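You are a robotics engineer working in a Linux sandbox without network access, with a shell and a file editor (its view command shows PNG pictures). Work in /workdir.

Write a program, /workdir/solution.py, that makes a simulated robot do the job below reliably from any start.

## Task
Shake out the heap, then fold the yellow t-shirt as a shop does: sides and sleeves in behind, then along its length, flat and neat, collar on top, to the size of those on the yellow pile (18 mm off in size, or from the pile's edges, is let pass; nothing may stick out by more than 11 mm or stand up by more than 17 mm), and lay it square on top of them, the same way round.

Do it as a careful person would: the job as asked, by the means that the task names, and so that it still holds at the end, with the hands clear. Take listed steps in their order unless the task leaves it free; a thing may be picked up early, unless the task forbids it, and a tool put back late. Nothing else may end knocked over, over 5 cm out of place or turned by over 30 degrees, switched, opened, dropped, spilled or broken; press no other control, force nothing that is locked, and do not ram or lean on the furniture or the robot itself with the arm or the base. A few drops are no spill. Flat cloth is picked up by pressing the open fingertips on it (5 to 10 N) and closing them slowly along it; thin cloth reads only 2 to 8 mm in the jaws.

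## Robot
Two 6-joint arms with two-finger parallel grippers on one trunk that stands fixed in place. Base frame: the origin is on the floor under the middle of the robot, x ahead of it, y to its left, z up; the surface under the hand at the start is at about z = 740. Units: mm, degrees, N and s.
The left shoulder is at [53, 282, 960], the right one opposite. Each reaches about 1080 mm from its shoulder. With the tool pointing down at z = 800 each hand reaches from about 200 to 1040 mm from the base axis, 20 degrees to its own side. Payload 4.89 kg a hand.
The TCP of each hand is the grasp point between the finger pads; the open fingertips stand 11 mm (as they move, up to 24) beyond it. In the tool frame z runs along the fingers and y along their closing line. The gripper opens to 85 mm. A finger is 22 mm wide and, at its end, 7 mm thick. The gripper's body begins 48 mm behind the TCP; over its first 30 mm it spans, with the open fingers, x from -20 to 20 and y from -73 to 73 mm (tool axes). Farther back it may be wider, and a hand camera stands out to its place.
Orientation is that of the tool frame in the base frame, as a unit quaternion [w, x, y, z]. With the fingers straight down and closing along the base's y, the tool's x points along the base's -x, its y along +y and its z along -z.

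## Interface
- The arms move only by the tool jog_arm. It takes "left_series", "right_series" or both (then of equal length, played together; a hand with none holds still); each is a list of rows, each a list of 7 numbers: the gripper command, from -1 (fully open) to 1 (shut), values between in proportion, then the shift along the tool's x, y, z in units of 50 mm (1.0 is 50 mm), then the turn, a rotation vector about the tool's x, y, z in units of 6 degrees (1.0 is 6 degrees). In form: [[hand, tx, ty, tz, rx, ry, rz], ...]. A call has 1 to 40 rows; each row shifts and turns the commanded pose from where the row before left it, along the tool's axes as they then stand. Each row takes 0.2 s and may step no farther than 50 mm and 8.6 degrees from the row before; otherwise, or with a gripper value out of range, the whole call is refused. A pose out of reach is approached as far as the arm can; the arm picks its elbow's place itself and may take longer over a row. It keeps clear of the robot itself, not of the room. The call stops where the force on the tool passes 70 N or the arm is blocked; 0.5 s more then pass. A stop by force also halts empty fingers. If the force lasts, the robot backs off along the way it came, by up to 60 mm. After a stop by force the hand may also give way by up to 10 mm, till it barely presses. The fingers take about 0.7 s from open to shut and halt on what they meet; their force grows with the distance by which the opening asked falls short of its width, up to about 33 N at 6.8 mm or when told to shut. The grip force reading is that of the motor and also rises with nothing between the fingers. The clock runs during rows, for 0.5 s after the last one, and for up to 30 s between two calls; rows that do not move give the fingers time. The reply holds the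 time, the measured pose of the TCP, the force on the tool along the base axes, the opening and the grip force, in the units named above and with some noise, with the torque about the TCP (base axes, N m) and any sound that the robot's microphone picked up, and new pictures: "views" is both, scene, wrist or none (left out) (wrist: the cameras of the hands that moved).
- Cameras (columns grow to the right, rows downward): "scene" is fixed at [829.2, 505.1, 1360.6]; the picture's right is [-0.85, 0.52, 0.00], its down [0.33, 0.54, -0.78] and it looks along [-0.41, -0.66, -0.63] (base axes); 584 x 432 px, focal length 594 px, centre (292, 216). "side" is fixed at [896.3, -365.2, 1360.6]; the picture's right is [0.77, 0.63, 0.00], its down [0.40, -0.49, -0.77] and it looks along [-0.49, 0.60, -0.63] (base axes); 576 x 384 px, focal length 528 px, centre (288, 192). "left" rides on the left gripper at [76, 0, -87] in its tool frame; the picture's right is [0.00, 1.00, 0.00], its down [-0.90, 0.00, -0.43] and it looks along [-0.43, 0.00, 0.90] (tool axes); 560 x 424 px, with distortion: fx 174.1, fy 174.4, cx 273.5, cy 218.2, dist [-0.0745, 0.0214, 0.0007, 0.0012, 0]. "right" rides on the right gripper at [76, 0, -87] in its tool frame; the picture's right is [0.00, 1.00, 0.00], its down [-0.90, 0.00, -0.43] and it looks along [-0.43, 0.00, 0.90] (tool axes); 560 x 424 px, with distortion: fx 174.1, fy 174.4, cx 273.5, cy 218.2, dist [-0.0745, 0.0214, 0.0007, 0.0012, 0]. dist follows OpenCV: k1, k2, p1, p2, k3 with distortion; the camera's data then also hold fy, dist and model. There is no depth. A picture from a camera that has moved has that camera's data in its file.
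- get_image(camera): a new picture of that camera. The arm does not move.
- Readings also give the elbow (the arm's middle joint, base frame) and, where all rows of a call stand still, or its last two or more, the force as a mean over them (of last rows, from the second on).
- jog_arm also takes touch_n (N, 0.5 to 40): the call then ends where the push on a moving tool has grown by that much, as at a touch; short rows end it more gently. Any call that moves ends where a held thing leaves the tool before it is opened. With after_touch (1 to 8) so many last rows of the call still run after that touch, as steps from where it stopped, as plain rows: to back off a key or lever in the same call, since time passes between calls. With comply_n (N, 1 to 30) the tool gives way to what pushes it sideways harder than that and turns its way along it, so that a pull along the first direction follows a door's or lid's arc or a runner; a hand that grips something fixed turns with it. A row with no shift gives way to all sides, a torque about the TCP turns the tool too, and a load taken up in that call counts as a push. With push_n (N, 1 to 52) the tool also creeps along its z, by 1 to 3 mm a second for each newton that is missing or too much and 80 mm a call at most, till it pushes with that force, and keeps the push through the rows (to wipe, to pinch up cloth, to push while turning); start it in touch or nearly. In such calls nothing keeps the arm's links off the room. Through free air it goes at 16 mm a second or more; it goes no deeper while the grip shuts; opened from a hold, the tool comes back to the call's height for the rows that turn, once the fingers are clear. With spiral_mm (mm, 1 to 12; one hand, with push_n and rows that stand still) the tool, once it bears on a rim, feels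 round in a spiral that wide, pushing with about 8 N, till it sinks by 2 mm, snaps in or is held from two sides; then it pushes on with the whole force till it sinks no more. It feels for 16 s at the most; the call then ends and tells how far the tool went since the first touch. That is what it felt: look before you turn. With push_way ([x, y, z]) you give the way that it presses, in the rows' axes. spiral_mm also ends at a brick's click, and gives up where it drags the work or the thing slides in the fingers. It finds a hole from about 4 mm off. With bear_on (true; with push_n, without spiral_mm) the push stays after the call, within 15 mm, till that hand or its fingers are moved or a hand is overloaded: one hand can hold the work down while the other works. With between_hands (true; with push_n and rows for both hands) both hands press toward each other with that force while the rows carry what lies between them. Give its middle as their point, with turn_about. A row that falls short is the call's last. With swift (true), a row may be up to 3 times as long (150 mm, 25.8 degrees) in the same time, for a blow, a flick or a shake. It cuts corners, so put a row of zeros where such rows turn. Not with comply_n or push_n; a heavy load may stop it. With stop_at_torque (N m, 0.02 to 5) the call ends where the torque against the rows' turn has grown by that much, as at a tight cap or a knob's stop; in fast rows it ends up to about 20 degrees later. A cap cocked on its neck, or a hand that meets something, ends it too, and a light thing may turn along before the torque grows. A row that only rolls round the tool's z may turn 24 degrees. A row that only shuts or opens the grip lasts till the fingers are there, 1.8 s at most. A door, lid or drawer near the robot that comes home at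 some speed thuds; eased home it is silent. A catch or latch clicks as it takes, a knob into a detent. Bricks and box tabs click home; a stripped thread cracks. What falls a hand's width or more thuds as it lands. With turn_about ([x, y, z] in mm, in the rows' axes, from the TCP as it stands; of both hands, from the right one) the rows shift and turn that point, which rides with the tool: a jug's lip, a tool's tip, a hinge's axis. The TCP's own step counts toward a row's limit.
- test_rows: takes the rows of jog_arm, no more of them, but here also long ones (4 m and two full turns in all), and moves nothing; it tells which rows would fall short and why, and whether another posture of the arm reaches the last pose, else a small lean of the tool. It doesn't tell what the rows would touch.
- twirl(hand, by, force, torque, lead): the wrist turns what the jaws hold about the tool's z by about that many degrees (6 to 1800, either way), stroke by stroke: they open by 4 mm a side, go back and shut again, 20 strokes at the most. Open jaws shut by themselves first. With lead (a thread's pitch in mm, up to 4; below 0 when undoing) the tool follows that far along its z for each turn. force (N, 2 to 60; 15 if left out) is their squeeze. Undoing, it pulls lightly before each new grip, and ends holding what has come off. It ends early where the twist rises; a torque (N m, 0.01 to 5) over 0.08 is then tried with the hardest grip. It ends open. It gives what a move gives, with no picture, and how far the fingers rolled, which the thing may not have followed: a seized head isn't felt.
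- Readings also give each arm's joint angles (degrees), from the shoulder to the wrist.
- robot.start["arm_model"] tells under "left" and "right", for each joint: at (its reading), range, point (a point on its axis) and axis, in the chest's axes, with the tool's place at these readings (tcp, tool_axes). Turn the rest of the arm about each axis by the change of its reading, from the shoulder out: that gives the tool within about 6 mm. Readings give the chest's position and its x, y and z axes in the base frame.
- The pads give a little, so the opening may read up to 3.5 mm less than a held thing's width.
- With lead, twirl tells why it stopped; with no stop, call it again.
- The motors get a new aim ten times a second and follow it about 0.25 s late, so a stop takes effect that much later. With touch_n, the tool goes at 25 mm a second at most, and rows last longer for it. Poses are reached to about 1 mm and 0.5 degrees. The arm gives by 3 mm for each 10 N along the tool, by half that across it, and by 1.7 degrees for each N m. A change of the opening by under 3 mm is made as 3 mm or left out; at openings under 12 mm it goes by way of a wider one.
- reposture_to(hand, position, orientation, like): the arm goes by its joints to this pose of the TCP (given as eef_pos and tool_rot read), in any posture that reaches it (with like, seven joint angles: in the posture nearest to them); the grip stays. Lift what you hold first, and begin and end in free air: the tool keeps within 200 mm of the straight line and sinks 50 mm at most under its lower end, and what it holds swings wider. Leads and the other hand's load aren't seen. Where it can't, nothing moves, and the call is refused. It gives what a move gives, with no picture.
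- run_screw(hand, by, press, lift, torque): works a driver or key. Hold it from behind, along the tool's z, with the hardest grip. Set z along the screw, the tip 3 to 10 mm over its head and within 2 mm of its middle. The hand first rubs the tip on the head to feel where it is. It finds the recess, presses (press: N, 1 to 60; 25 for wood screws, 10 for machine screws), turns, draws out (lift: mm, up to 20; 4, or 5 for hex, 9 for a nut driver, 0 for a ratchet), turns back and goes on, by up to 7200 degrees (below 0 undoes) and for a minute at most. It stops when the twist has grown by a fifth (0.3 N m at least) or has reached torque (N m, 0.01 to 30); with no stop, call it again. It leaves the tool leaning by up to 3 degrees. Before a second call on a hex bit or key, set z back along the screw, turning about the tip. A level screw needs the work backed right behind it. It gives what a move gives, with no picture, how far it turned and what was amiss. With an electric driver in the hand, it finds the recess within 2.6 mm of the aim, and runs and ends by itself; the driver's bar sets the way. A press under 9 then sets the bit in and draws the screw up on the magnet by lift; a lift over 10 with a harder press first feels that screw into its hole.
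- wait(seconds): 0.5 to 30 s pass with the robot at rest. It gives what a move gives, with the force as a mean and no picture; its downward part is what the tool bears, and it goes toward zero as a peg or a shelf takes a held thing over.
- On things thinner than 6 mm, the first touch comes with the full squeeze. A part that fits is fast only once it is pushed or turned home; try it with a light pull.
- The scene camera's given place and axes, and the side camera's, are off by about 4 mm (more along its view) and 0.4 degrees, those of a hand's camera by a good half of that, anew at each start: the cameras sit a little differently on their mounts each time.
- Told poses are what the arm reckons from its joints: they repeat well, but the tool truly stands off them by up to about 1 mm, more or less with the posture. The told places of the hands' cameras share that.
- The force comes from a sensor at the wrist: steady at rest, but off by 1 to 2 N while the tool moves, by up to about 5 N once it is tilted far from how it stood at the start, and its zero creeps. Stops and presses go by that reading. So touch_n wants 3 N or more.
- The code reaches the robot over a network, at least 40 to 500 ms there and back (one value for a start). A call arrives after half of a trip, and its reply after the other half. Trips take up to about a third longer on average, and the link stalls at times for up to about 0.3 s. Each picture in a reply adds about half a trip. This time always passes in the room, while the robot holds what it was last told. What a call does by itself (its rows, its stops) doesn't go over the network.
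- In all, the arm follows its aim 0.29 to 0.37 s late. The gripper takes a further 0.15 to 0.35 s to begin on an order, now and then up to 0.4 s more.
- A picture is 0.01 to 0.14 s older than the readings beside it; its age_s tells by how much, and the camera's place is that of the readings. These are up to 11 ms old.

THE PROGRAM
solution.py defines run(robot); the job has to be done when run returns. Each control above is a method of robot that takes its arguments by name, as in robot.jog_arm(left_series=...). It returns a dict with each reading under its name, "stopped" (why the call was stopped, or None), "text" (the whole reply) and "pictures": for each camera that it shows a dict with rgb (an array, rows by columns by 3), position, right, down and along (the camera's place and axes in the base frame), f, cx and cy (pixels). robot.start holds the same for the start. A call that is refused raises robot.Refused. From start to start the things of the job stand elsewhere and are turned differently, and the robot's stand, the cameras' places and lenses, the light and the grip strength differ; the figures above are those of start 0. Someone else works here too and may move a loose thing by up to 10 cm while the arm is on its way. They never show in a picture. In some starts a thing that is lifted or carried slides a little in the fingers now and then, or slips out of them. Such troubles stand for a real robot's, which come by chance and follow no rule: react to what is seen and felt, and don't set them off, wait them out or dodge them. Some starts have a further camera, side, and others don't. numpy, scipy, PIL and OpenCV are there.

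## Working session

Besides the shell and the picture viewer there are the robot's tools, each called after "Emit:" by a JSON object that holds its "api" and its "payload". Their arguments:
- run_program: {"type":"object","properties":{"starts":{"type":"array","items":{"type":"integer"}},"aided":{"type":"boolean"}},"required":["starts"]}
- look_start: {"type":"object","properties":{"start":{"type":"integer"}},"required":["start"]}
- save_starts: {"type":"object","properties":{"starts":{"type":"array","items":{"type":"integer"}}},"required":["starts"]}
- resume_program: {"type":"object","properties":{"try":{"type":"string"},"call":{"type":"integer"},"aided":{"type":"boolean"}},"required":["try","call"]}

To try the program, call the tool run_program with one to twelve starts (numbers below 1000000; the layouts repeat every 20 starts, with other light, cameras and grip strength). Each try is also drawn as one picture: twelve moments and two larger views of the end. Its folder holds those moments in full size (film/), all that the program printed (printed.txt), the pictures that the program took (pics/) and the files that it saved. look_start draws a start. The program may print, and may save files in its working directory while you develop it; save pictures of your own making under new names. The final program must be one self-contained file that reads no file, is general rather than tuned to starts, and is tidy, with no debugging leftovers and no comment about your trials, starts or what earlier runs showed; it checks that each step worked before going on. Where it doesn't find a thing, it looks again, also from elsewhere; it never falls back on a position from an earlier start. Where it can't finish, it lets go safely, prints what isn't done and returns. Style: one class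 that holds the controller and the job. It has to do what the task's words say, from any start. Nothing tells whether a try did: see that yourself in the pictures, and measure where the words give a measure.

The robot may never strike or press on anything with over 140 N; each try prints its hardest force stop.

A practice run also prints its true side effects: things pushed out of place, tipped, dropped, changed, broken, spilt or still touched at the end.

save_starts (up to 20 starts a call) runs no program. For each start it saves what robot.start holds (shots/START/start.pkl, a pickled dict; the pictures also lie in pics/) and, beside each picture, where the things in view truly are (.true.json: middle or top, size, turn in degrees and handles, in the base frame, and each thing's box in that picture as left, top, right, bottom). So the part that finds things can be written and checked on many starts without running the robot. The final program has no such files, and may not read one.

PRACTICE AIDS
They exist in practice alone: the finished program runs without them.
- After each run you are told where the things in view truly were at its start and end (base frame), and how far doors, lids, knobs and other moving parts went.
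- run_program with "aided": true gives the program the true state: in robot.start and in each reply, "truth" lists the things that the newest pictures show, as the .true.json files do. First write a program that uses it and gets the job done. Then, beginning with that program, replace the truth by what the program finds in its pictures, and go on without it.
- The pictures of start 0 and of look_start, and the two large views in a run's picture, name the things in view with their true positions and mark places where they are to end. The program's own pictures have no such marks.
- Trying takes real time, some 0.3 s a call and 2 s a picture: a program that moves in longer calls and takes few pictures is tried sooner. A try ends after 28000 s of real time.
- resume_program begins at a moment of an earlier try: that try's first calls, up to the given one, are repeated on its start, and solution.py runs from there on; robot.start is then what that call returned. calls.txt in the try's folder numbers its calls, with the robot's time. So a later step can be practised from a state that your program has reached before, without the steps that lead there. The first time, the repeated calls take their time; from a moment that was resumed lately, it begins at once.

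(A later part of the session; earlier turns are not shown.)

View /workdir/tmp/m.png

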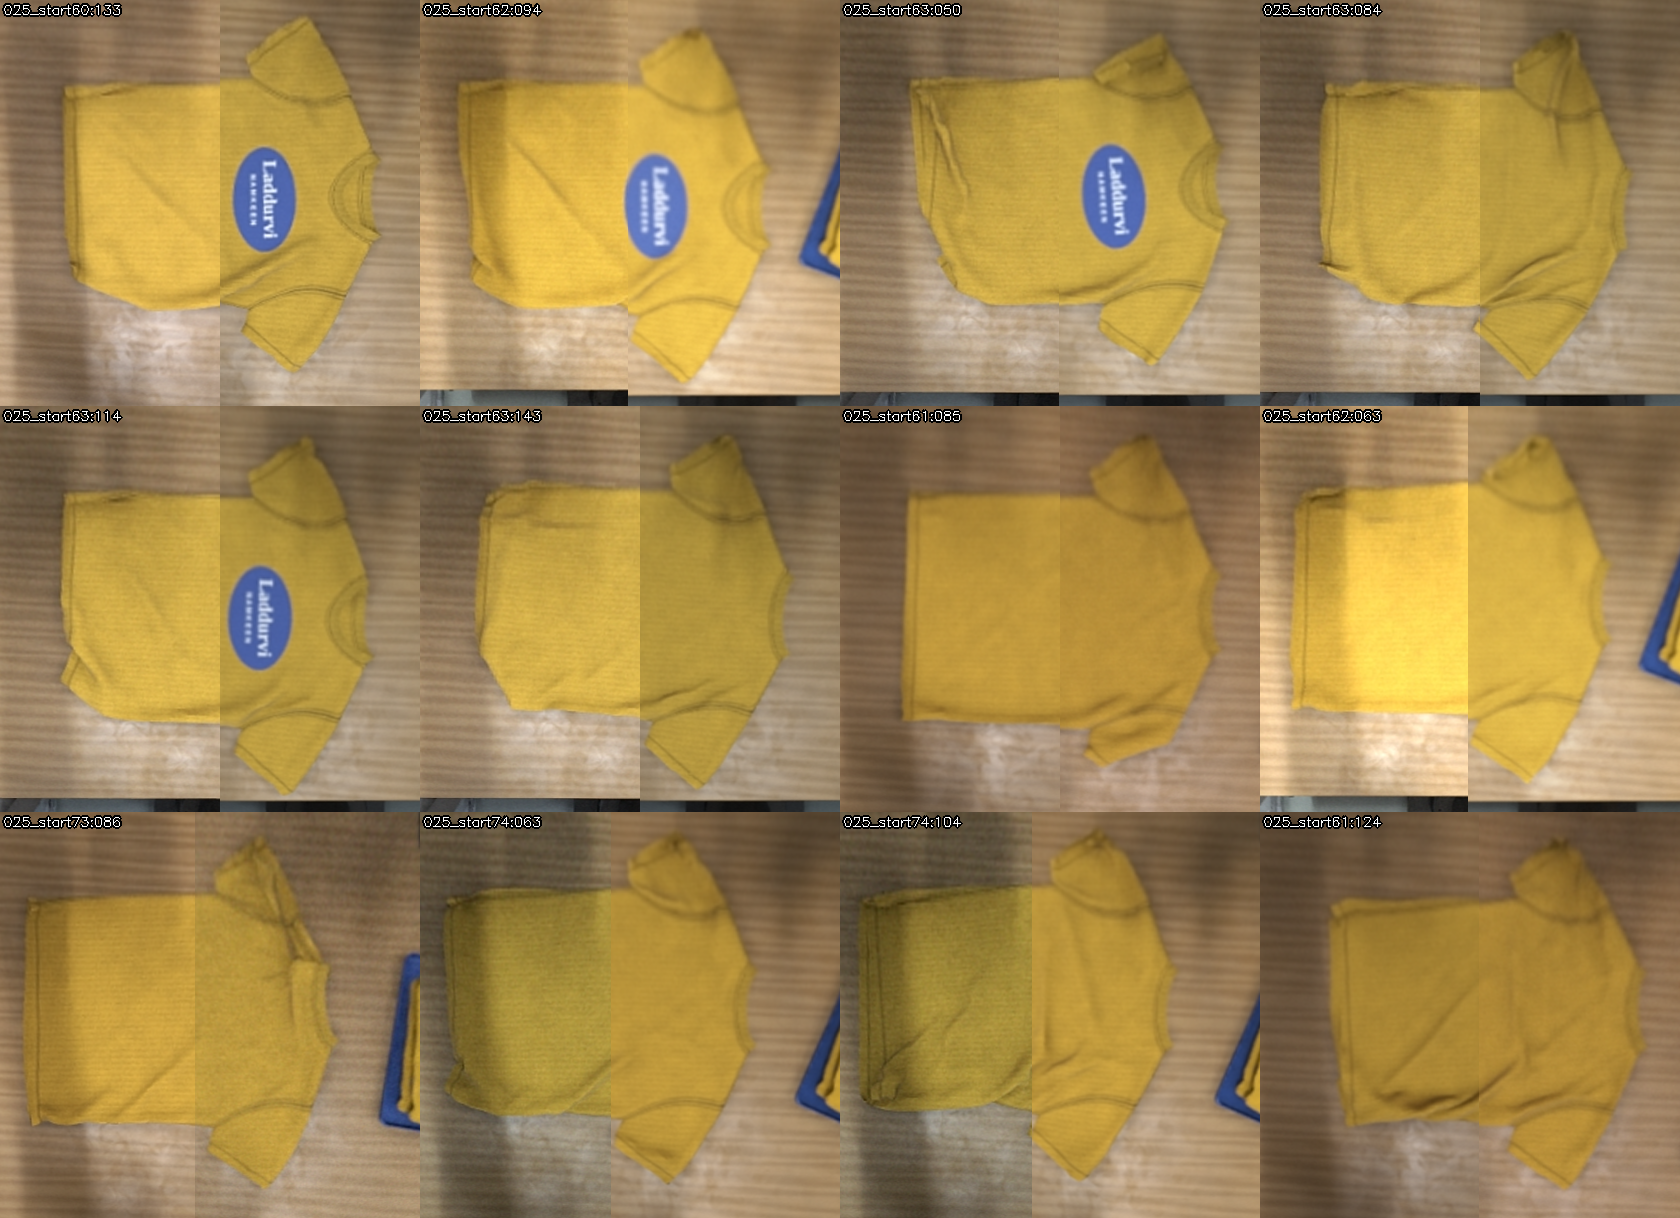

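```bash
cd /workdir && wc -l src/main.py src/debug.py && sed -n 1,330p src/main.py
```

```text
  969 src/main.py
  100 src/debug.py
 1069 total
"""Shake out a heaped t-shirt, fold it as a shop does and lay it on the pile."""
from types import SimpleNamespace

import cv2
import numpy as np
from scipy.spatial.transform import Rotation

HANDS = ("left", "right")
SIDE = {"left": 1, "right": -1}
OTHER = {"left": "right", "right": "left"}
DOWN = np.diag([-1.0, 1.0, -1.0])

TABLE = 740.0       # height of the table top
TIP = 24.0          # the shut fingertips stand this far beyond the TCP
OPEN = 85.0         # widest opening of the jaws
LEFT_LIMIT = 620.0  # the left wrist keeps to this side of the wall
SHELF = (700.0, 1465.0)  # the arms keep in front of this x or below this z
MOST_ROLL = 168.0   # the last joint turns no farther
FOLD_X = 625.0      # the shirt is folded lying sideways, this far from the robot
TIME_LIMIT = 1900.0

# Top-down maps cover this part of the table: first index along x, second along y.
CELL = 2.0
CORNER = np.array([200.0, -660.0])
GRID = np.stack(np.meshgrid(np.arange(200.0, 1000, CELL), np.arange(-660.0, 680, CELL), indexing="ij"), -1)

# The outline of a wide-open finger in its hand's picture, in focal lengths from the centre.
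FINGER_IN_VIEW = np.array([(0.37, 0.6), (0.29, 0.11), (0.46, 0.11), (0.92, 0.37), (2.0, 1.2), (2.0, 2.0)])

# Rough measures of the open shirt, to recognise it by; the folds go by what is seen.
BODY_WIDTH = 355.0
BODY_LENGTH = 475.0
ARMPIT = 270.0
SIDE_SPAN = 352.0  # from a hem corner to the tip of the sleeve


def unit(v):
    return np.asarray(v, float) / np.linalg.norm(v)


def heading(v):
    return float(np.degrees(np.arctan2(v[1], v[0])))


def direction(degrees):
    return np.array([np.cos(np.radians(degrees)), np.sin(np.radians(degrees))])


def left_of(v):
    return np.array([-v[1], v[0]])


def pose(xy, height, roll=0.0, tilt=(0.0, 0.0)):
    """A hand pose: fingertip x, y and height over the table, the roll about the fingers,
    and the tilt (degrees) of the fingers from straight down toward x and toward y."""
    return np.array([xy[0], xy[1], height, roll, tilt[0], tilt[1]], float)


def tool_frame(p):
    """The TCP and the tool's axes at a hand pose."""
    swing = Rotation.from_rotvec([p[5], -p[4], 0.0], degrees=True)
    axes = (swing * Rotation.from_euler("z", p[3], degrees=True)).as_matrix() @ DOWN
    return np.array([p[0], p[1], TABLE + p[2]]) - TIP * axes[:, 2], axes


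def pair(middle, height, span, turn=0.0, pitch=0.0, leans=(0.0, 0.0)):
    """Poses of two hands that hold an edge between them, with the pads along that edge.
    Both pitch ahead, and each leans its wrist away from the other one."""
    ahead = direction(turn)
    return {h: pose(np.asarray(middle) + SIDE[h] * span / 2 * left_of(ahead), height, turn - 90 * SIDE[h],
                    pitch * ahead - SIDE[h] * lean * left_of(ahead)) for h, lean in zip(HANDS, leans)}


def arm_heading(hand, point):
    """Where an arm points when its wrist stands over a point."""
    out = point[:2] - [60.0, 420.0 * SIDE[hand]]
    return heading(out) + SIDE[hand] * np.degrees(np.arcsin(min(133 / np.linalg.norm(out), 1)))


def arm_shape(hand, p):
    """How far the arm is stretched at a hand pose, and the arm as capsules (end, end, radius).
    A wrist that stands close over its shoulder counts as drawn in."""
    tcp, axes = tool_frame(p)
    x, y, z = axes.T
    base = np.array([60.0, 420.0 * SIDE[hand], 960.0])
    wrist3 = tcp - 242 * z
    swing = arm_heading(hand, wrist3)
    ahead, across = np.r_[direction(swing), 0], np.r_[direction(swing + 90), 0]
    inward = -SIDE[hand] * across
    wrist2 = wrist3 - 100 * unit(np.cross(z, across))
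    wrist1 = wrist2 - 127 * inward
    far, high = (wrist1 - base) @ ahead, wrist1[2] - base[2]
    stretch = np.hypot(far, high)
    rise = np.arctan2(high, far) + np.arccos(np.clip((425**2 + stretch**2 - 392**2) / (850 * stretch), -1, 1))
    elbow = base + 425 * (np.cos(rise) * ahead + [0, 0, np.sin(rise)])
    capsules = [(elbow, wrist1, 42), (wrist1, wrist2, 42), (wrist2, wrist3, 42),
                (base + 138 * inward, elbow + 138 * inward, 55), (elbow + 138 * inward, elbow, 66),
                (wrist3 - 20 * z, tcp - 130 * z, 42), (tcp - 130 * z, tcp - 10 * z, 30),
                (tcp - 55 * z - 45 * y, tcp - 55 * z + 45 * y, 30), (tcp - 100 * z, tcp - 87 * z + 76 * x, 25)]
    return min(stretch, 1.3 * far) if far < 200 else stretch, capsules


def in_reach(hand, p):
    """The pose, with the fingers leaning away from the shoulder or toward it as far as reach needs."""
    swing = arm_heading(hand, p[:2] - 266 * np.sin(np.radians(p[4:])))
    p = np.r_[p[:3], np.clip(p[3], swing - MOST_ROLL, swing + MOST_ROLL), p[4:]]
    outward = unit(p[:2] - [60.0, 420.0 * SIDE[hand]])
    leaning = lambda degrees: p + np.r_[0, 0, 0, 0, degrees * outward]
    stretch = arm_shape(hand, p)[0]
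    if 175 <= stretch <= 803:
        return p
    low, high = 0.0, (80.0 - p[4:] @ outward if stretch > 803 else -50.0)
    for _ in range(9):
        middle = (low + high) / 2
        now = arm_shape(hand, leaning(middle))[0]
        if now <= 803 if stretch > 803 else now >= 175:
            high = middle
        else:
            low = middle
    return leaning(high)


def room_at(poses):
    """How much room (mm) is left at these poses: to the other arm, the room and the end of reach."""
    shapes = {h: arm_shape(h, poses[h]) for h in HANDS}
    share = np.linspace(0, 1, 12)[:, None]
    spots = {h: np.concatenate([a + share * (b - a) for a, b, _ in shapes[h][1]]) for h in HANDS}
    radii = {h: np.repeat([r for _, _, r in shapes[h][1]], len(share)) for h in HANDS}
    apart = np.linalg.norm(spots["left"][:, None] - spots["right"], axis=2)
    between = (apart - radii["left"][:, None] - radii["right"]).min()
    shelf = min(((SHELF - spots[h][:, ::2]).max(axis=1) - radii[h]).min() for h in HANDS)
    reach = 3 * (816 - max(shapes[h][0] for h in HANDS))
    return min(between - 20, shelf, LEFT_LIMIT - spots["left"][:, 1].max(), reach)


def project(camera, points):
    """Where points of the base frame show in a camera's picture."""
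    ray = points - np.asarray(camera["position"])
    depth = np.maximum(ray @ np.asarray(camera["along"]), 1.0)
    x, y = ray @ np.asarray(camera["right"]) / depth, ray @ np.asarray(camera["down"]) / depth
    k1, k2, p1, p2, k3 = camera.get("dist", np.zeros(5))
    r2 = np.minimum(x * x + y * y, 9.0)
    gain = 1 + k1 * r2 + k2 * r2**2 + k3 * r2**3
    x, y = x * gain + 2 * p1 * x * y + p2 * (r2 + 2 * x * x), y * gain + p1 * (r2 + 2 * y * y) + 2 * p2 * x * y
    return camera["f"] * x + camera["cx"], camera.get("fy", camera["f"]) * y + camera["cy"]


def blobs(mask):
    """The connected parts of a map with their holes filled, largest first."""
    mask = cv2.morphologyEx(mask.astype(np.uint8), cv2.MORPH_OPEN, np.ones((3, 3), np.uint8))
    outlines = cv2.findContours(mask, cv2.RETR_EXTERNAL, cv2.CHAIN_APPROX_SIMPLE)[0]
    outlines = sorted((c for c in outlines if cv2.contourArea(c) * CELL**2 > 2500), key=cv2.contourArea, reverse=True)
    return [cv2.drawContours(np.zeros_like(mask), [c], -1, 1, -1) > 0 for c in outlines]


def sample(mask, points):
    """A map's values at points of the table."""
    cell = np.rint((points - CORNER) / CELL).astype(int)
    return mask[np.clip(cell[..., 0], 0, mask.shape[0] - 1), np.clip(cell[..., 1], 0, mask.shape[1] - 1)]


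def outermost(points, way, depth=6.0):
    """The middle of the points that lie farthest along a direction."""
    along = points @ way
    best = points[along.argmax()]
    return points[(along > along.max() - depth) & (np.linalg.norm(points - best, axis=1) < 60)].mean(0)


def edges(points, ahead, low, high):
    """The right and the left edge of an outline, as the median over a stretch along a direction."""
    along, across = points @ ahead, points @ left_of(ahead)
    slices = [across[abs(along - s) <= 2] for s in np.arange(low, high + 1, 4.0)]
    found = [(s.min() - CELL / 2, s.max() + CELL / 2) for s in slices if len(s)]
    if not found:
        raise RuntimeError("an edge of the cloth is not where it should be")
    return np.median(found, axis=0)


def fit_rectangle(points, near):
    """Middle, heading, length and width of a roughly rectangular outline that lies near a heading."""
    turn = near
    for _ in range(3):
        ahead = direction(turn)
        along = points @ ahead
        middle, reach = (along.min() + along.max()) / 2, np.ptp(along)
        back = edges(points, ahead, middle - 0.38 * reach, middle - 0.08 * reach)
        front = edges(points, ahead, middle + 0.02 * reach, middle + 0.32 * reach)
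        turn += np.degrees((front - back).mean() / (0.4 * reach))
    ahead = direction(turn)
    along = points @ ahead
    low, high = np.percentile(along, [0.3, 99.7])
    right, left = edges(points, ahead, low + 30, high - 45)
    return SimpleNamespace(middle=(low + high) / 2 * ahead + (right + left) / 2 * left_of(ahead),
                           turn=turn, length=high - low + CELL, width=left - right)


class ShirtFolder:
    """Moves both arms, looks through the hand cameras and carries out the job."""

    def __init__(self, robot):
        self.robot = robot
        self.state = robot.start
        self.aim = {h: self.measured(h, 0.0) for h in HANDS}
        self.opening = {h: float(self.state[h + "_width"]) for h in HANDS}
        self.holding = set()
        self.wood = {}
        self.pile = None
        self.tray = np.zeros(GRID.shape[:2], bool)
        self.clear = -90.0  # the table is free to the left of this y
        self.lane = 200.0   # the shirt is shaken out around this y
        self.on_pile = False

    # ---- moving ----

    def frame(self, hand):
        w, x, y, z = self.state[hand + "_tool_rot"]
        return np.array(self.state[hand + "_eef_pos"], float), Rotation.from_quat([x, y, z, w]).as_matrix()

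    def measured(self, hand, near_roll):
        """The hand's pose as the robot reads it."""
        tcp, axes = self.frame(hand)
        finger = axes[:, 2]
        tilt = finger[:2] / max(np.linalg.norm(finger[:2]), 1e-9) * np.degrees(np.arccos(np.clip(-finger[2], -1, 1)))
        upright = Rotation.from_rotvec([-tilt[1], tilt[0], 0.0], degrees=True).apply(axes[:, 1])
        roll = (heading(upright) - 90 - near_roll + 180) % 360 - 180 + near_roll
        tip = tcp + TIP * finger
        return pose(tip, tip[2] - TABLE, roll, tilt)

    def plan(self, legs, step=45.0, turn=8.0):
        """Poses of both hands, row by row, along legs that each give the goal of one hand or both."""
        aim = dict(self.aim)
        path = [{h: in_reach(h, aim[h]) for h in HANDS}]
        for leg in legs:
            start, aim = aim, {**aim, **leg}
            at = lambda share: {h: in_reach(h, start[h] + share * (aim[h] - start[h])) for h in HANDS}
            marks = np.linspace(0, 1, 13)
            coarse = [at(share) for share in marks]
            cost = [max(max(np.linalg.norm(tool_frame(b[h])[0] - tool_frame(a[h])[0]) / step,
                            np.linalg.norm((b[h] - a[h])[3:]) / turn) for h in HANDS) + 1e-6
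                    for a, b in zip(coarse, coarse[1:])]
            spent = np.r_[0, np.cumsum(cost)]
            rows = int(np.ceil(spent[-1]))
            path += [at(np.interp(spent[-1] * k / rows, spent, marks)) for k in range(1, rows + 1)]
        return path[1:], aim

    def room_along(self, legs):
        return min(map(room_at, self.plan(legs)[0]))

    def roomy(self, choices, enough=12.0):
        """The first of several ways (lists of legs) that leaves the arms room, or else the roomiest."""
        tried = []
        for legs in choices:
            tried.append((self.room_along(legs), legs))
            if tried[-1][0] >= enough:
                break
        return max(tried, key=lambda t: t[0])[1]

    def rows_for(self, path, hands, limit):
        """Rows of jog_arm that take the hands along a path; steps over the limit are divided."""
        series = {h: [] for h in hands}
        frames = {h: self.frame(h) for h in hands}
        for poses in path:
            steps = {}
            for h in hands:
                (tcp, axes), frames[h] = frames[h], tool_frame(poses[h])
                steps[h] = axes.T @ (frames[h][0] - tcp), Rotation.from_matrix(axes.T @ frames[h][1])
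            parts = int(max(max(np.linalg.norm(shift) / 49.5, np.degrees(spin.magnitude()) / 8.5)
                            for shift, spin in steps.values()) / limit) + 1
            for h, (shift, spin) in steps.items():
                share = spin.as_rotvec(degrees=True) / parts
                for k in range(parts):
                    local = Rotation.from_rotvec(-k * share, degrees=True).apply(shift / parts)
                    series[h].append([self.grip_command(h), *(local / 50).tolist(), *(share / 6).tolist()])
        return series

    def grip_command(self, hand):
        return float(np.clip(1 - 2 * self.opening[hand] / OPEN, -1, 1))

    def jog(self, series, **options):
        """One call of the robot; what a hand holds must still be there afterwards."""
        self.state = self.robot.jog_arm(**{h + "_series": rows for h, rows in series.items()}, **options)
        for h in self.holding:
            if self.state[h + "_width"] < 0.6:
                self.take_up_poses()
                raise RuntimeError(f"the cloth slipped from the {h} hand")

    def take_up_poses(self):
        self.aim = {h: self.measured(h, self.aim[h][3]) for h in HANDS}

    def move(self, *legs, step=45.0, settle=0, let_go=(), **options):
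        """Move along the legs and check the arrival. let_go: hands that first open where they stand."""
        path, aim = self.plan(legs, step * (3 if options.get("swift") else 1))
        if min(map(room_at, path)) < min(-20, room_at(self.aim_in_reach()) - 5):
            raise RuntimeError("there is no room for the next move")
        hands = [h for h in HANDS if h in let_go or any(h in leg for leg in legs)]
        self.holding -= set(let_go)
        series = self.rows_for(path + path[-1:] * settle, hands, 3 if options.get("swift") else 1)
        if let_go:
            series = {h: [[self.grip_command(h), 0, 0, 0, 0, 0, 0]] + rows for h, rows in series.items()}
        views = options.pop("views", "none")
        count = len(series[hands[0]])
        for first in range(0, count, 40):
            self.jog({h: rows[first:first + 40] for h, rows in series.items()},
                     views=views if first + 40 >= count else "none", **options)
            if self.state["stopped"]:
                break
        missed = max(np.linalg.norm(self.frame(h)[0] - tool_frame(path[-1][h])[0]) for h in hands)
        if self.state["stopped"] or missed > 15:
            self.take_up_poses()
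            if "touch_n" not in options:
                raise RuntimeError(f"a move ended early ({self.state['stopped'] or 'out of reach'})")
        else:
            self.aim = aim

    def aim_in_reach(self):
        return {h: in_reach(h, self.aim[h]) for h in HANDS}

    def shifted(self, hands, x=0.0, y=0.0, up=0.0):
        return {h: self.aim[h] + [x, y, up, 0, 0, 0] for h in hands}

    def span(self):
        return float(np.linalg.norm((self.aim["left"] - self.aim["right"])[:3]))

    # ---- handling cloth ----

    @staticmethod
    def approach(spots, aside=None):
        """The legs that bring the fingertips down on spots (poses on the table) while another hand goes
        aside. Where the hands are to stand close, the right one comes in from its own side."""
        close = len(spots) == 2 and abs(spots["left"][1] - spots["right"][1]) < 120
```

```bash
cd /workdir && sed -n 330,660p src/main.py
```

```text
        close = len(spots) == 2 and abs(spots["left"][1] - spots["right"][1]) < 120
        steps = ((140, -130), (80, 0), (8, 0)) if close else ((140, 0), (8, 0))
        legs = [{h: p + [0, y * (h == "right"), up, 0, 0, 0] for h, p in spots.items()} for up, y in steps]
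        legs[0].update(aside or {})
        return legs

    def clear_of_tray(self, points, margin):
        tray = GRID[self.tray][::7]
        return all(np.linalg.norm(tray - point[:2], axis=1).min() > margin for point in points)

    def pinch(self, spots, width, sweep=None, least=0.6, aside=None):
        """Set the open fingertips on cloth that lies on the table, and take hold of it."""
        if not self.clear_of_tray(spots.values(), 30):
            raise RuntimeError("the cloth lies too near the tray")
        self.opening.update(dict.fromkeys(spots, width))
        self.move(*self.approach(spots, aside))
        return self.take_hold(list(spots), sweep, least)

    def take_hold(self, hands, sweep=None, least=0.6):
        """Press the fingertips on the cloth and shut them along it; tells whether they hold enough.
        With sweep (a direction) the leading finger stays where it is and the other comes all the way."""
        series = {}
        for h in hands:
            slide = np.array([0.1, 0]) if sweep is None else sweep * (self.opening[h] / 2 - 2) / 4
            shift = (self.frame(h)[1].T @ np.r_[slide, 0] / 50).tolist()
            start = self.grip_command(h)
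            series[h] = ([[start, 0, 0, 0, 0, 0, 0]] * 2
                         + [[start + (1 - start) * share, *shift, 0, 0, 0] for share in (0.2, 0.4, 0.6, 1.0)]
                         + [[1, 0.002, 0, 0, 0, 0, 0], [1, -0.002, 0, 0, 0, 0, 0]])
            self.opening[h] = 0.0
        self.jog(series, push_n=7)
        self.take_up_poses()
        if all(least <= self.state[h + "_width"] < 18 for h in hands):
            self.holding |= set(hands)
            return True
        back = np.zeros(2) if sweep is None else -30 * sweep
        self.release(hands, self.shifted(hands, *back, 12), self.shifted(hands, *back, 120))
        return False

    def release(self, hands, *legs, width=38.0, **options):
        """Open the jaws, then move along the legs."""
        for h in hands:
            self.opening[h] = width
        self.move(*legs, let_go=hands, **options)

    def shake(self, hands):
        jerks = [(-30, 45), (40, -45), (-30, 45), (40, -45), (0, 0)]
        self.move(*[self.shifted(hands, x=x, up=up) for x, up in jerks], settle=2, swift=True)

    def stretch(self, most):
        """Draw the hands apart till the cloth between them is taut, and ease off again."""
        if most < 6:
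            return
        along = (self.aim["left"] - self.aim["right"])[:2] / self.span()
        apart = lambda by: {h: self.aim[h] + np.r_[SIDE[h] * by / 2 * along, 0, 0, 0, 0] for h in HANDS}
        self.move(apart(most), touch_n=3)
        if self.state["stopped"]:
            self.move(apart(-16))

    def lay(self, depth, end, turn=0.0):
        """Draw what hangs from both hands out on the table, away from the robot, and let go.
        It is laid less turned than asked where the arms have no room."""
        steps = ((depth + 70, depth + 25), (depth + 25, depth - 50), (depth - 20, depth - 150),
                 (70, 45), (0, 10), (-32, 11), (-40, 80))
        legs = self.roomy([pair(np.asarray(end) - back * direction(share * turn), up, self.span(), share * turn)
                           for back, up in steps] for share in (1.0, 0.75, 0.5, 0.25, 0.0))
        self.move(*legs[:5])
        self.release(HANDS, *legs[5:], step=35)

    # ---- seeing ----

    def top_down(self, hand, height):
        """What a hand's newest picture shows of a level plane: maps of seen, yellow and blue."""
        camera = self.state["pictures"][hand]
        columns, rows = project(camera, np.dstack([GRID, np.full(GRID.shape[:2], TABLE + height)]))
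        light = np.log(cv2.GaussianBlur(camera["rgb"].astype(np.float32), (0, 0), 0.6) + 8)
        red, green, blue = np.moveaxis(light, -1, 0)
        free = np.ones(red.shape, np.uint8)
        outline = np.r_[FINGER_IN_VIEW, FINGER_IN_VIEW[::-1] * [-1, 1]] * camera["f"] + [camera["cx"], camera["cy"]]
        cv2.fillPoly(free, [outline.astype(np.int32)], 0)
        layers = np.dstack([2 * green - red - blue, red - blue, free]).astype(np.float32)
        yellowness, warmth, seen = np.moveaxis(
            cv2.remap(layers, columns.astype(np.float32), rows.astype(np.float32), cv2.INTER_LINEAR), -1, 0)
        seen = seen > 0.99
        if hand not in self.wood:
            table = seen & (GRID[..., 0] > 350)
            self.wood[hand] = np.median(yellowness[table]), np.median(warmth[table])
        return (seen, seen & (yellowness - self.wood[hand][0] > 0.23), seen & (warmth - self.wood[hand][1] < -1.0))

    @staticmethod
    def agreed(views):
        """Where all the views that see a place show cloth or tray, and where they show yellow and blue."""
        seen = np.any([v[0] for v in views], axis=0)
        every = lambda maps: seen & np.all([m | ~v[0] for m, v in zip(maps, views)], axis=0)
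        close = lambda m: cv2.morphologyEx(m.astype(np.uint8), cv2.MORPH_CLOSE, np.ones((5, 5), np.uint8)) > 0
        return every([close(v[1] | v[2]) for v in views]), every([v[1] for v in views]), every([v[2] for v in views])

    def look(self, goals, height):
        """Look down from these hand poses, between the open fingers."""
        self.opening.update(dict.fromkeys(goals, OPEN))
        self.move(goals, settle=1, views="wrist")
        return [self.top_down(h, height) for h in goals]

    def look_for_shirt(self, goals, height=6.0):
        """The outline of the loose shirt and of the print on it, or None. What the pile hides is left out."""
        views = self.look(goals, height)
        for hand, (seen, _, _) in zip(goals, views):
            eye = np.asarray(self.state["pictures"][hand]["position"])
            for level in (0, 45, 90):
                seen &= ~sample(self.tray, GRID + (eye[:2] - GRID) * level / (eye[2] - TABLE))
        filled, yellow, blue = self.agreed(views)
        for part in blobs(filled):
            if (part & yellow).sum() > 0.4 * part.sum() and part.sum() * CELL**2 > 10000:
                return SimpleNamespace(mask=part, points=GRID[part], blue=part & blue)
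        return None

    def overview(self, ahead=0.0, aside=0.0, up=0.0):
        return self.look_for_shirt({h: pose((630 + ahead, self.lane + aside + 140 * SIDE[h]), 370 + up) for h in HANDS})

    def find_shirt(self):
        """Look for the loose shirt with both hands, from other places if need be."""
        for place in ((0, 0, 0), (-140, 0, 40), (100, 60, 0), (0, -300, 40)):
            shirt = self.overview(*place)
            if shirt:
                return shirt
        raise RuntimeError("the shirt is not in sight on the table")

    def look_at_folded(self, middle, height):
        """Look from over two opposite corners, so that thick edges show at their true places."""
        goals = {h: pose(middle + [70 + 100 * SIDE[h], 130 * SIDE[h]], height) for h in HANDS}
        return self.look_for_shirt(goals, 12.0) or self.find_shirt()

    def find_pile(self):
        """Find the tray and measure the top shirt on it."""
        for x, y in ((600, -250), (480, -330), (720, -330), (600, -50)):
            views = self.look({"left": pose((600, y + 480), 360), "right": pose((x, y), 360)}, 14.0)
            filled, yellow, blue = self.agreed(views[1:])
            for part in blobs(filled):
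                middle, size, _ = cv2.minAreaRect(GRID[part].astype(np.float32))
                boxy = part.sum() * CELL**2 > 0.85 * size[0] * size[1]
                if boxy and 180 < min(size) and max(size) < 350 and (part & blue).sum() > 0.15 * part.sum():
                    self.tray = cv2.dilate(part.astype(np.uint8), np.ones((9, 9), np.uint8)) > 0
                    self.clear = float(np.clip(GRID[part][:, 1].max() + 45, -80, 20))
                    self.lane = float(np.clip(self.clear + 240, 185, 230))
                    self.pile = self.measure_pile(np.array(middle))
                    return
        raise RuntimeError("the pile is not in sight")

    def top_of_pile(self, middle, height):
        """The outline of the cloth on the tray, and the print on top. Seen from across the pile,
        each edge of the top shirt hides the one below it."""
        views = []
        for offset in ((-20, -90), (120, -90), (120, 90), (-20, 90)):
            views += self.look({"right": pose(middle + offset, height + 152)}, height)
        yellow = self.agreed(views)[1]
        cloth = np.any([yellow & self.tray] + [part for part in blobs(yellow) if (part & self.tray).any()], axis=0)
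        if cloth.sum() * CELL**2 < 10000:
            raise RuntimeError("the pile is not in sight")
        hull = cv2.convexHull(np.argwhere(cloth)[:, ::-1].astype(np.int32))
        top = cv2.fillConvexPoly(np.zeros(yellow.shape, np.uint8), hull, 1)
        prints = blobs((cv2.erode(top, np.ones((7, 7), np.uint8)) > 0) & ~yellow)
        return GRID[top > 0], GRID[prints[0]] if prints else np.empty((0, 2))

    def measure_pile(self, middle):
        """The place and size of the pile's top shirt; the print tells which end has the collar."""
        outline, logo = self.top_of_pile(middle, 38.0)
        if not len(logo):
            raise RuntimeError("the print on the pile is not in sight")
        pile = fit_rectangle(outline, heading(outline.mean(0) - logo.mean(0)))
        # The rounded edges lie in shade and are not seen as yellow.
        pile.middle += 3 * direction(pile.turn)
        pile.length += 10
        pile.width += 4
        pile.logo = logo
        return pile

    @staticmethod
    def find_body(shirt):
        """Where the body of an open shirt fits the outline best: hem, direction to the collar, fit (0 to 1)."""
        across, along = np.meshgrid(np.arange(-216.0, 217, 8), np.arange(-40.0, 441, 8))
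        margin = np.minimum(BODY_WIDTH / 2 - abs(across), along)
        inside = margin > 6
        outside = (margin < -6) & (along < ARMPIT - 40)
        rim = inside & (margin < 50) & (along < ARMPIT)
        weight = (0.5 * inside / inside.sum() + 0.5 * rim / rim.sum() - outside / outside.sum()).astype(np.float32)
        middle = shirt.points.mean(0)
        steps = np.arange(-400.0, 401, 8)
        best = None
        for turn in range(0, 360, 3):
            up = direction(turn)
            patch = sample(shirt.mask, middle + steps[:, None, None] * up + steps[None, :, None] * left_of(up))
            score = cv2.matchTemplate(patch.astype(np.float32), weight, cv2.TM_CCORR)
            row, column = np.unravel_index(score.argmax(), score.shape)
            if best is None or score.max() > best.fit:
                hem = middle + (steps[row] + 40) * up + (steps[column] + 216) * left_of(up)
                best = SimpleNamespace(fit=float(score.max()), hem=hem, up=up)
        best.face_up = shirt.blue.sum() * CELL**2 > 1500
        return best

    @staticmethod
    def find_sides(shirt, body):
        """The hem corner and the sleeve tip of each side; None where tucked away. Turned over by the
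        first side, the shirt has its collar to the right, where the arms have more room."""
        angle_at = lambda point: 360 * (np.linalg.norm(shirt.points - point, axis=1) < 70).sum() * CELL**2 / (np.pi * 70**2)
        top = shirt.points[(shirt.points - body.hem) @ body.up > ARMPIT + 20]
        sides = []
        for outward in (-left_of(body.up), left_of(body.up)):
            due = body.hem + BODY_WIDTH / 2 * outward
            near = shirt.points[np.linalg.norm(shirt.points - due, axis=1) < 150]
            corner = outermost(near, unit(outward - body.up), 3.0) if len(near) else None
            sleeve = outermost(top, outward) if len(top) else None
            if corner is not None and (np.linalg.norm(corner - due) > 40 or angle_at(corner) > 128):
                corner = None
            if sleeve is not None and ((sleeve - body.hem) @ outward < 198 or angle_at(sleeve) > 145):
                sleeve = None
            sides.append((corner, sleeve))
        return sides

    @staticmethod
    def measure_flat(shirt, body):
        """The axis, collar, hem and width of a shirt that lies open, and how far it is from straight."""
        points, ahead = shirt.points, -body.up
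        hull = cv2.approxPolyDP(cv2.convexHull(points.astype(np.float32)), 2.0, True)[:, 0]
        chords = [(a, b) for a, b in zip(hull, np.roll(hull, 1, axis=0))
                  if np.linalg.norm(a - b) > 70 and (body.hem - (a + b) / 2) @ ahead > BODY_LENGTH - 130]
        if not chords:
            return None
        collar = np.mean(min(chords, key=lambda c: abs(unit(c[0] - c[1]) @ ahead)), axis=0)
        hem = (points @ ahead).max()
        low, high = (edges(points, ahead, hem - back - 60, hem - back) for back in (170, 50))
        slant = heading(ahead) + np.degrees((high - low).mean() / 120)
        waist = (hem - 140) * ahead + (low + high).mean() / 2 * left_of(ahead)
        ahead = unit(waist - collar)
        across = collar @ left_of(ahead)
        lengths = [-edges(points, left_of(ahead), across + side - 20, across + side + 20)[0] - collar @ ahead
                   for side in (-130, 0, 130)]
        out = (points - collar) @ left_of(ahead)
        return SimpleNamespace(collar=collar, ahead=ahead, lengths=np.array(lengths), widths=np.ptp([low, high], axis=1),
                               slant=(slant - heading(ahead) + 180) % 360 - 180,
                               sleeves=np.array([(side * out > BODY_WIDTH / 2 + 8).sum() * CELL**2 for side in (1, -1)]))

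    # ---- shaking out ----

    def can_pinch(self, spots, aside=None):
        upright = all(np.linalg.norm(in_reach(h, p)[4:] - p[4:]) < 14 for h, p in spots.items())
        turnable = all(abs(in_reach(h, p)[3] - p[3]) < 15 for h, p in spots.items())
        return (upright and turnable and self.clear_of_tray(spots.values(), 40)
                and self.room_along(self.approach(spots, aside)) > 12)

    @staticmethod
    def parked(hand):
        return {hand: pose((560, 440) if hand == "left" else (520, -300), 300)}

    def take_tip(self, shirt, ways, hands, keep_other=False):
        """Pinch the end of the cloth that lies farthest along the first direction that a hand can take."""
        for way in ways:
            for hand in hands:
                roll = (heading(way) + 90 + 40 * SIDE[hand]) % 180 - 90 - 40 * SIDE[hand]
                spots = {hand: pose(outermost(shirt.points, way) - 15 * way, 0, roll)}
                aside = None if keep_other else self.parked(OTHER[hand])
                if self.can_pinch(spots, aside):
                    if self.pinch(spots, 46, aside=aside):
                        return hand
                    raise RuntimeError("the hand pinched nothing")
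        raise RuntimeError("the shirt is out of reach")

    def trail(self, hand, end):
        """Shake the shirt by one hand and draw it out, so that its lowest corner ends up farthest behind."""
        roll = self.aim[hand][3]
        rise = min(430 if self.on_pile else 160, 590 - self.aim[hand][2])
        self.move({**self.shifted([hand], up=rise), **self.parked(OTHER[hand])}, {hand: pose((450, 130), 590, roll)})
        self.on_pile = False
        self.shake([hand])
        self.move({hand: pose((335, 130), 555, roll)}, {hand: pose(end, 30, roll)})

    def put_down(self, hand):
        self.trail(hand, (860, 130))
        self.release([hand], self.shifted([hand], up=120))

    @staticmethod
    def ways_behind(shirt, end):
        far = shirt.points[np.linalg.norm(shirt.points - end, axis=1).argmax()]
        return [direction(heading(far - end) + off) for off in (0, 25, -25, 50, -50)]

    def take_by_far_corners(self, shirt):
        """Whatever state the shirt is in, get two corners that lie far apart and lay it out by them."""
        middle = shirt.points.mean(0)
        ways = sorted((direction(a) for a in range(0, 360, 20)), key=lambda w: -((shirt.points - middle) @ w).max())
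        self.put_down(self.take_tip(shirt, ways, HANDS))
        shirt = self.find_shirt()
        self.take_tip(shirt, self.ways_behind(shirt, (860, 130)), ["right"])
        end = (890, self.lane - 225)
        self.trail("right", end)
        shirt = self.look_for_shirt({"left": pose((560, 190), 300)})
        if not shirt:
            raise RuntimeError("the shirt is not in sight")
        self.take_tip(shirt, self.ways_behind(shirt, end), ["left"], keep_other=True)
        return self.lay_wide()

    def lifts(self, start, height):
        """Ways to lift what both hands hold at these poses till it hangs in front of the robot."""
        middle = (start["left"] + start["right"])[:2] / 2
        between = (start["left"] - start["right"])[:2]
        span, turn = np.linalg.norm(between), (heading(between) + 90) % 360 - 180
        leans = np.array([-SIDE[h] * start[h][4:] @ between / span for h in HANDS])
        goal = np.array([500.0, self.lane])
        for lag, rise in ((2.0, 0.6), (1.0, 0.6), (0.5, 1.0), (0.5, 1.6)):
            yield [{h: start[h] + [0, 0, 60, 0, 0, 0] for h in HANDS}] + [
                pair(middle + share * (goal - middle), 70 + share**rise * 310, span, turn * (1 - share**lag), 0,
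                     (1 - share**2) * leans) for share in (0.33, 0.67, 1.0)] + [pair(goal, height, span)]

    def take_pair(self, shirt, points, bites=(22, 22), scoop=None):
        """Pinch two corners of the cloth (the left hand's first), if the hands can. With scoop (the way
        into the cloth) the fingers take up the very edge, which leaves no crease."""
        along = unit(points[0] - points[1])
        turn = (heading(along) + 90) % 360 - 180
        places = []
        for point, bite in zip(points, bites):
            into = unit(shirt.points[np.linalg.norm(shirt.points - point, axis=1) < 50].mean(0) - point)
            places.append(point + (bite * into if scoop is None else 15 * scoop + 20 * (into @ along) * along))
        dip = 0 if scoop is None else 10 * scoop
        for leans in ((0, 0), (0, 20), (20, 0), (20, 20), (0, -20), (0, 35)):
            spots = {h: pose(place, 0, turn - 90 * SIDE[h], dip - SIDE[h] * lean * along)
                     for h, place, lean in zip(HANDS, places, leans)}
            if self.can_pinch(spots) and any(self.room_along(self.approach(spots) + legs) > 14
                                             for legs in self.lifts(spots, 380)):
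                if self.pinch(spots, 42, scoop):
                    return True
                raise RuntimeError("a hand pinched nothing")
        return False
```

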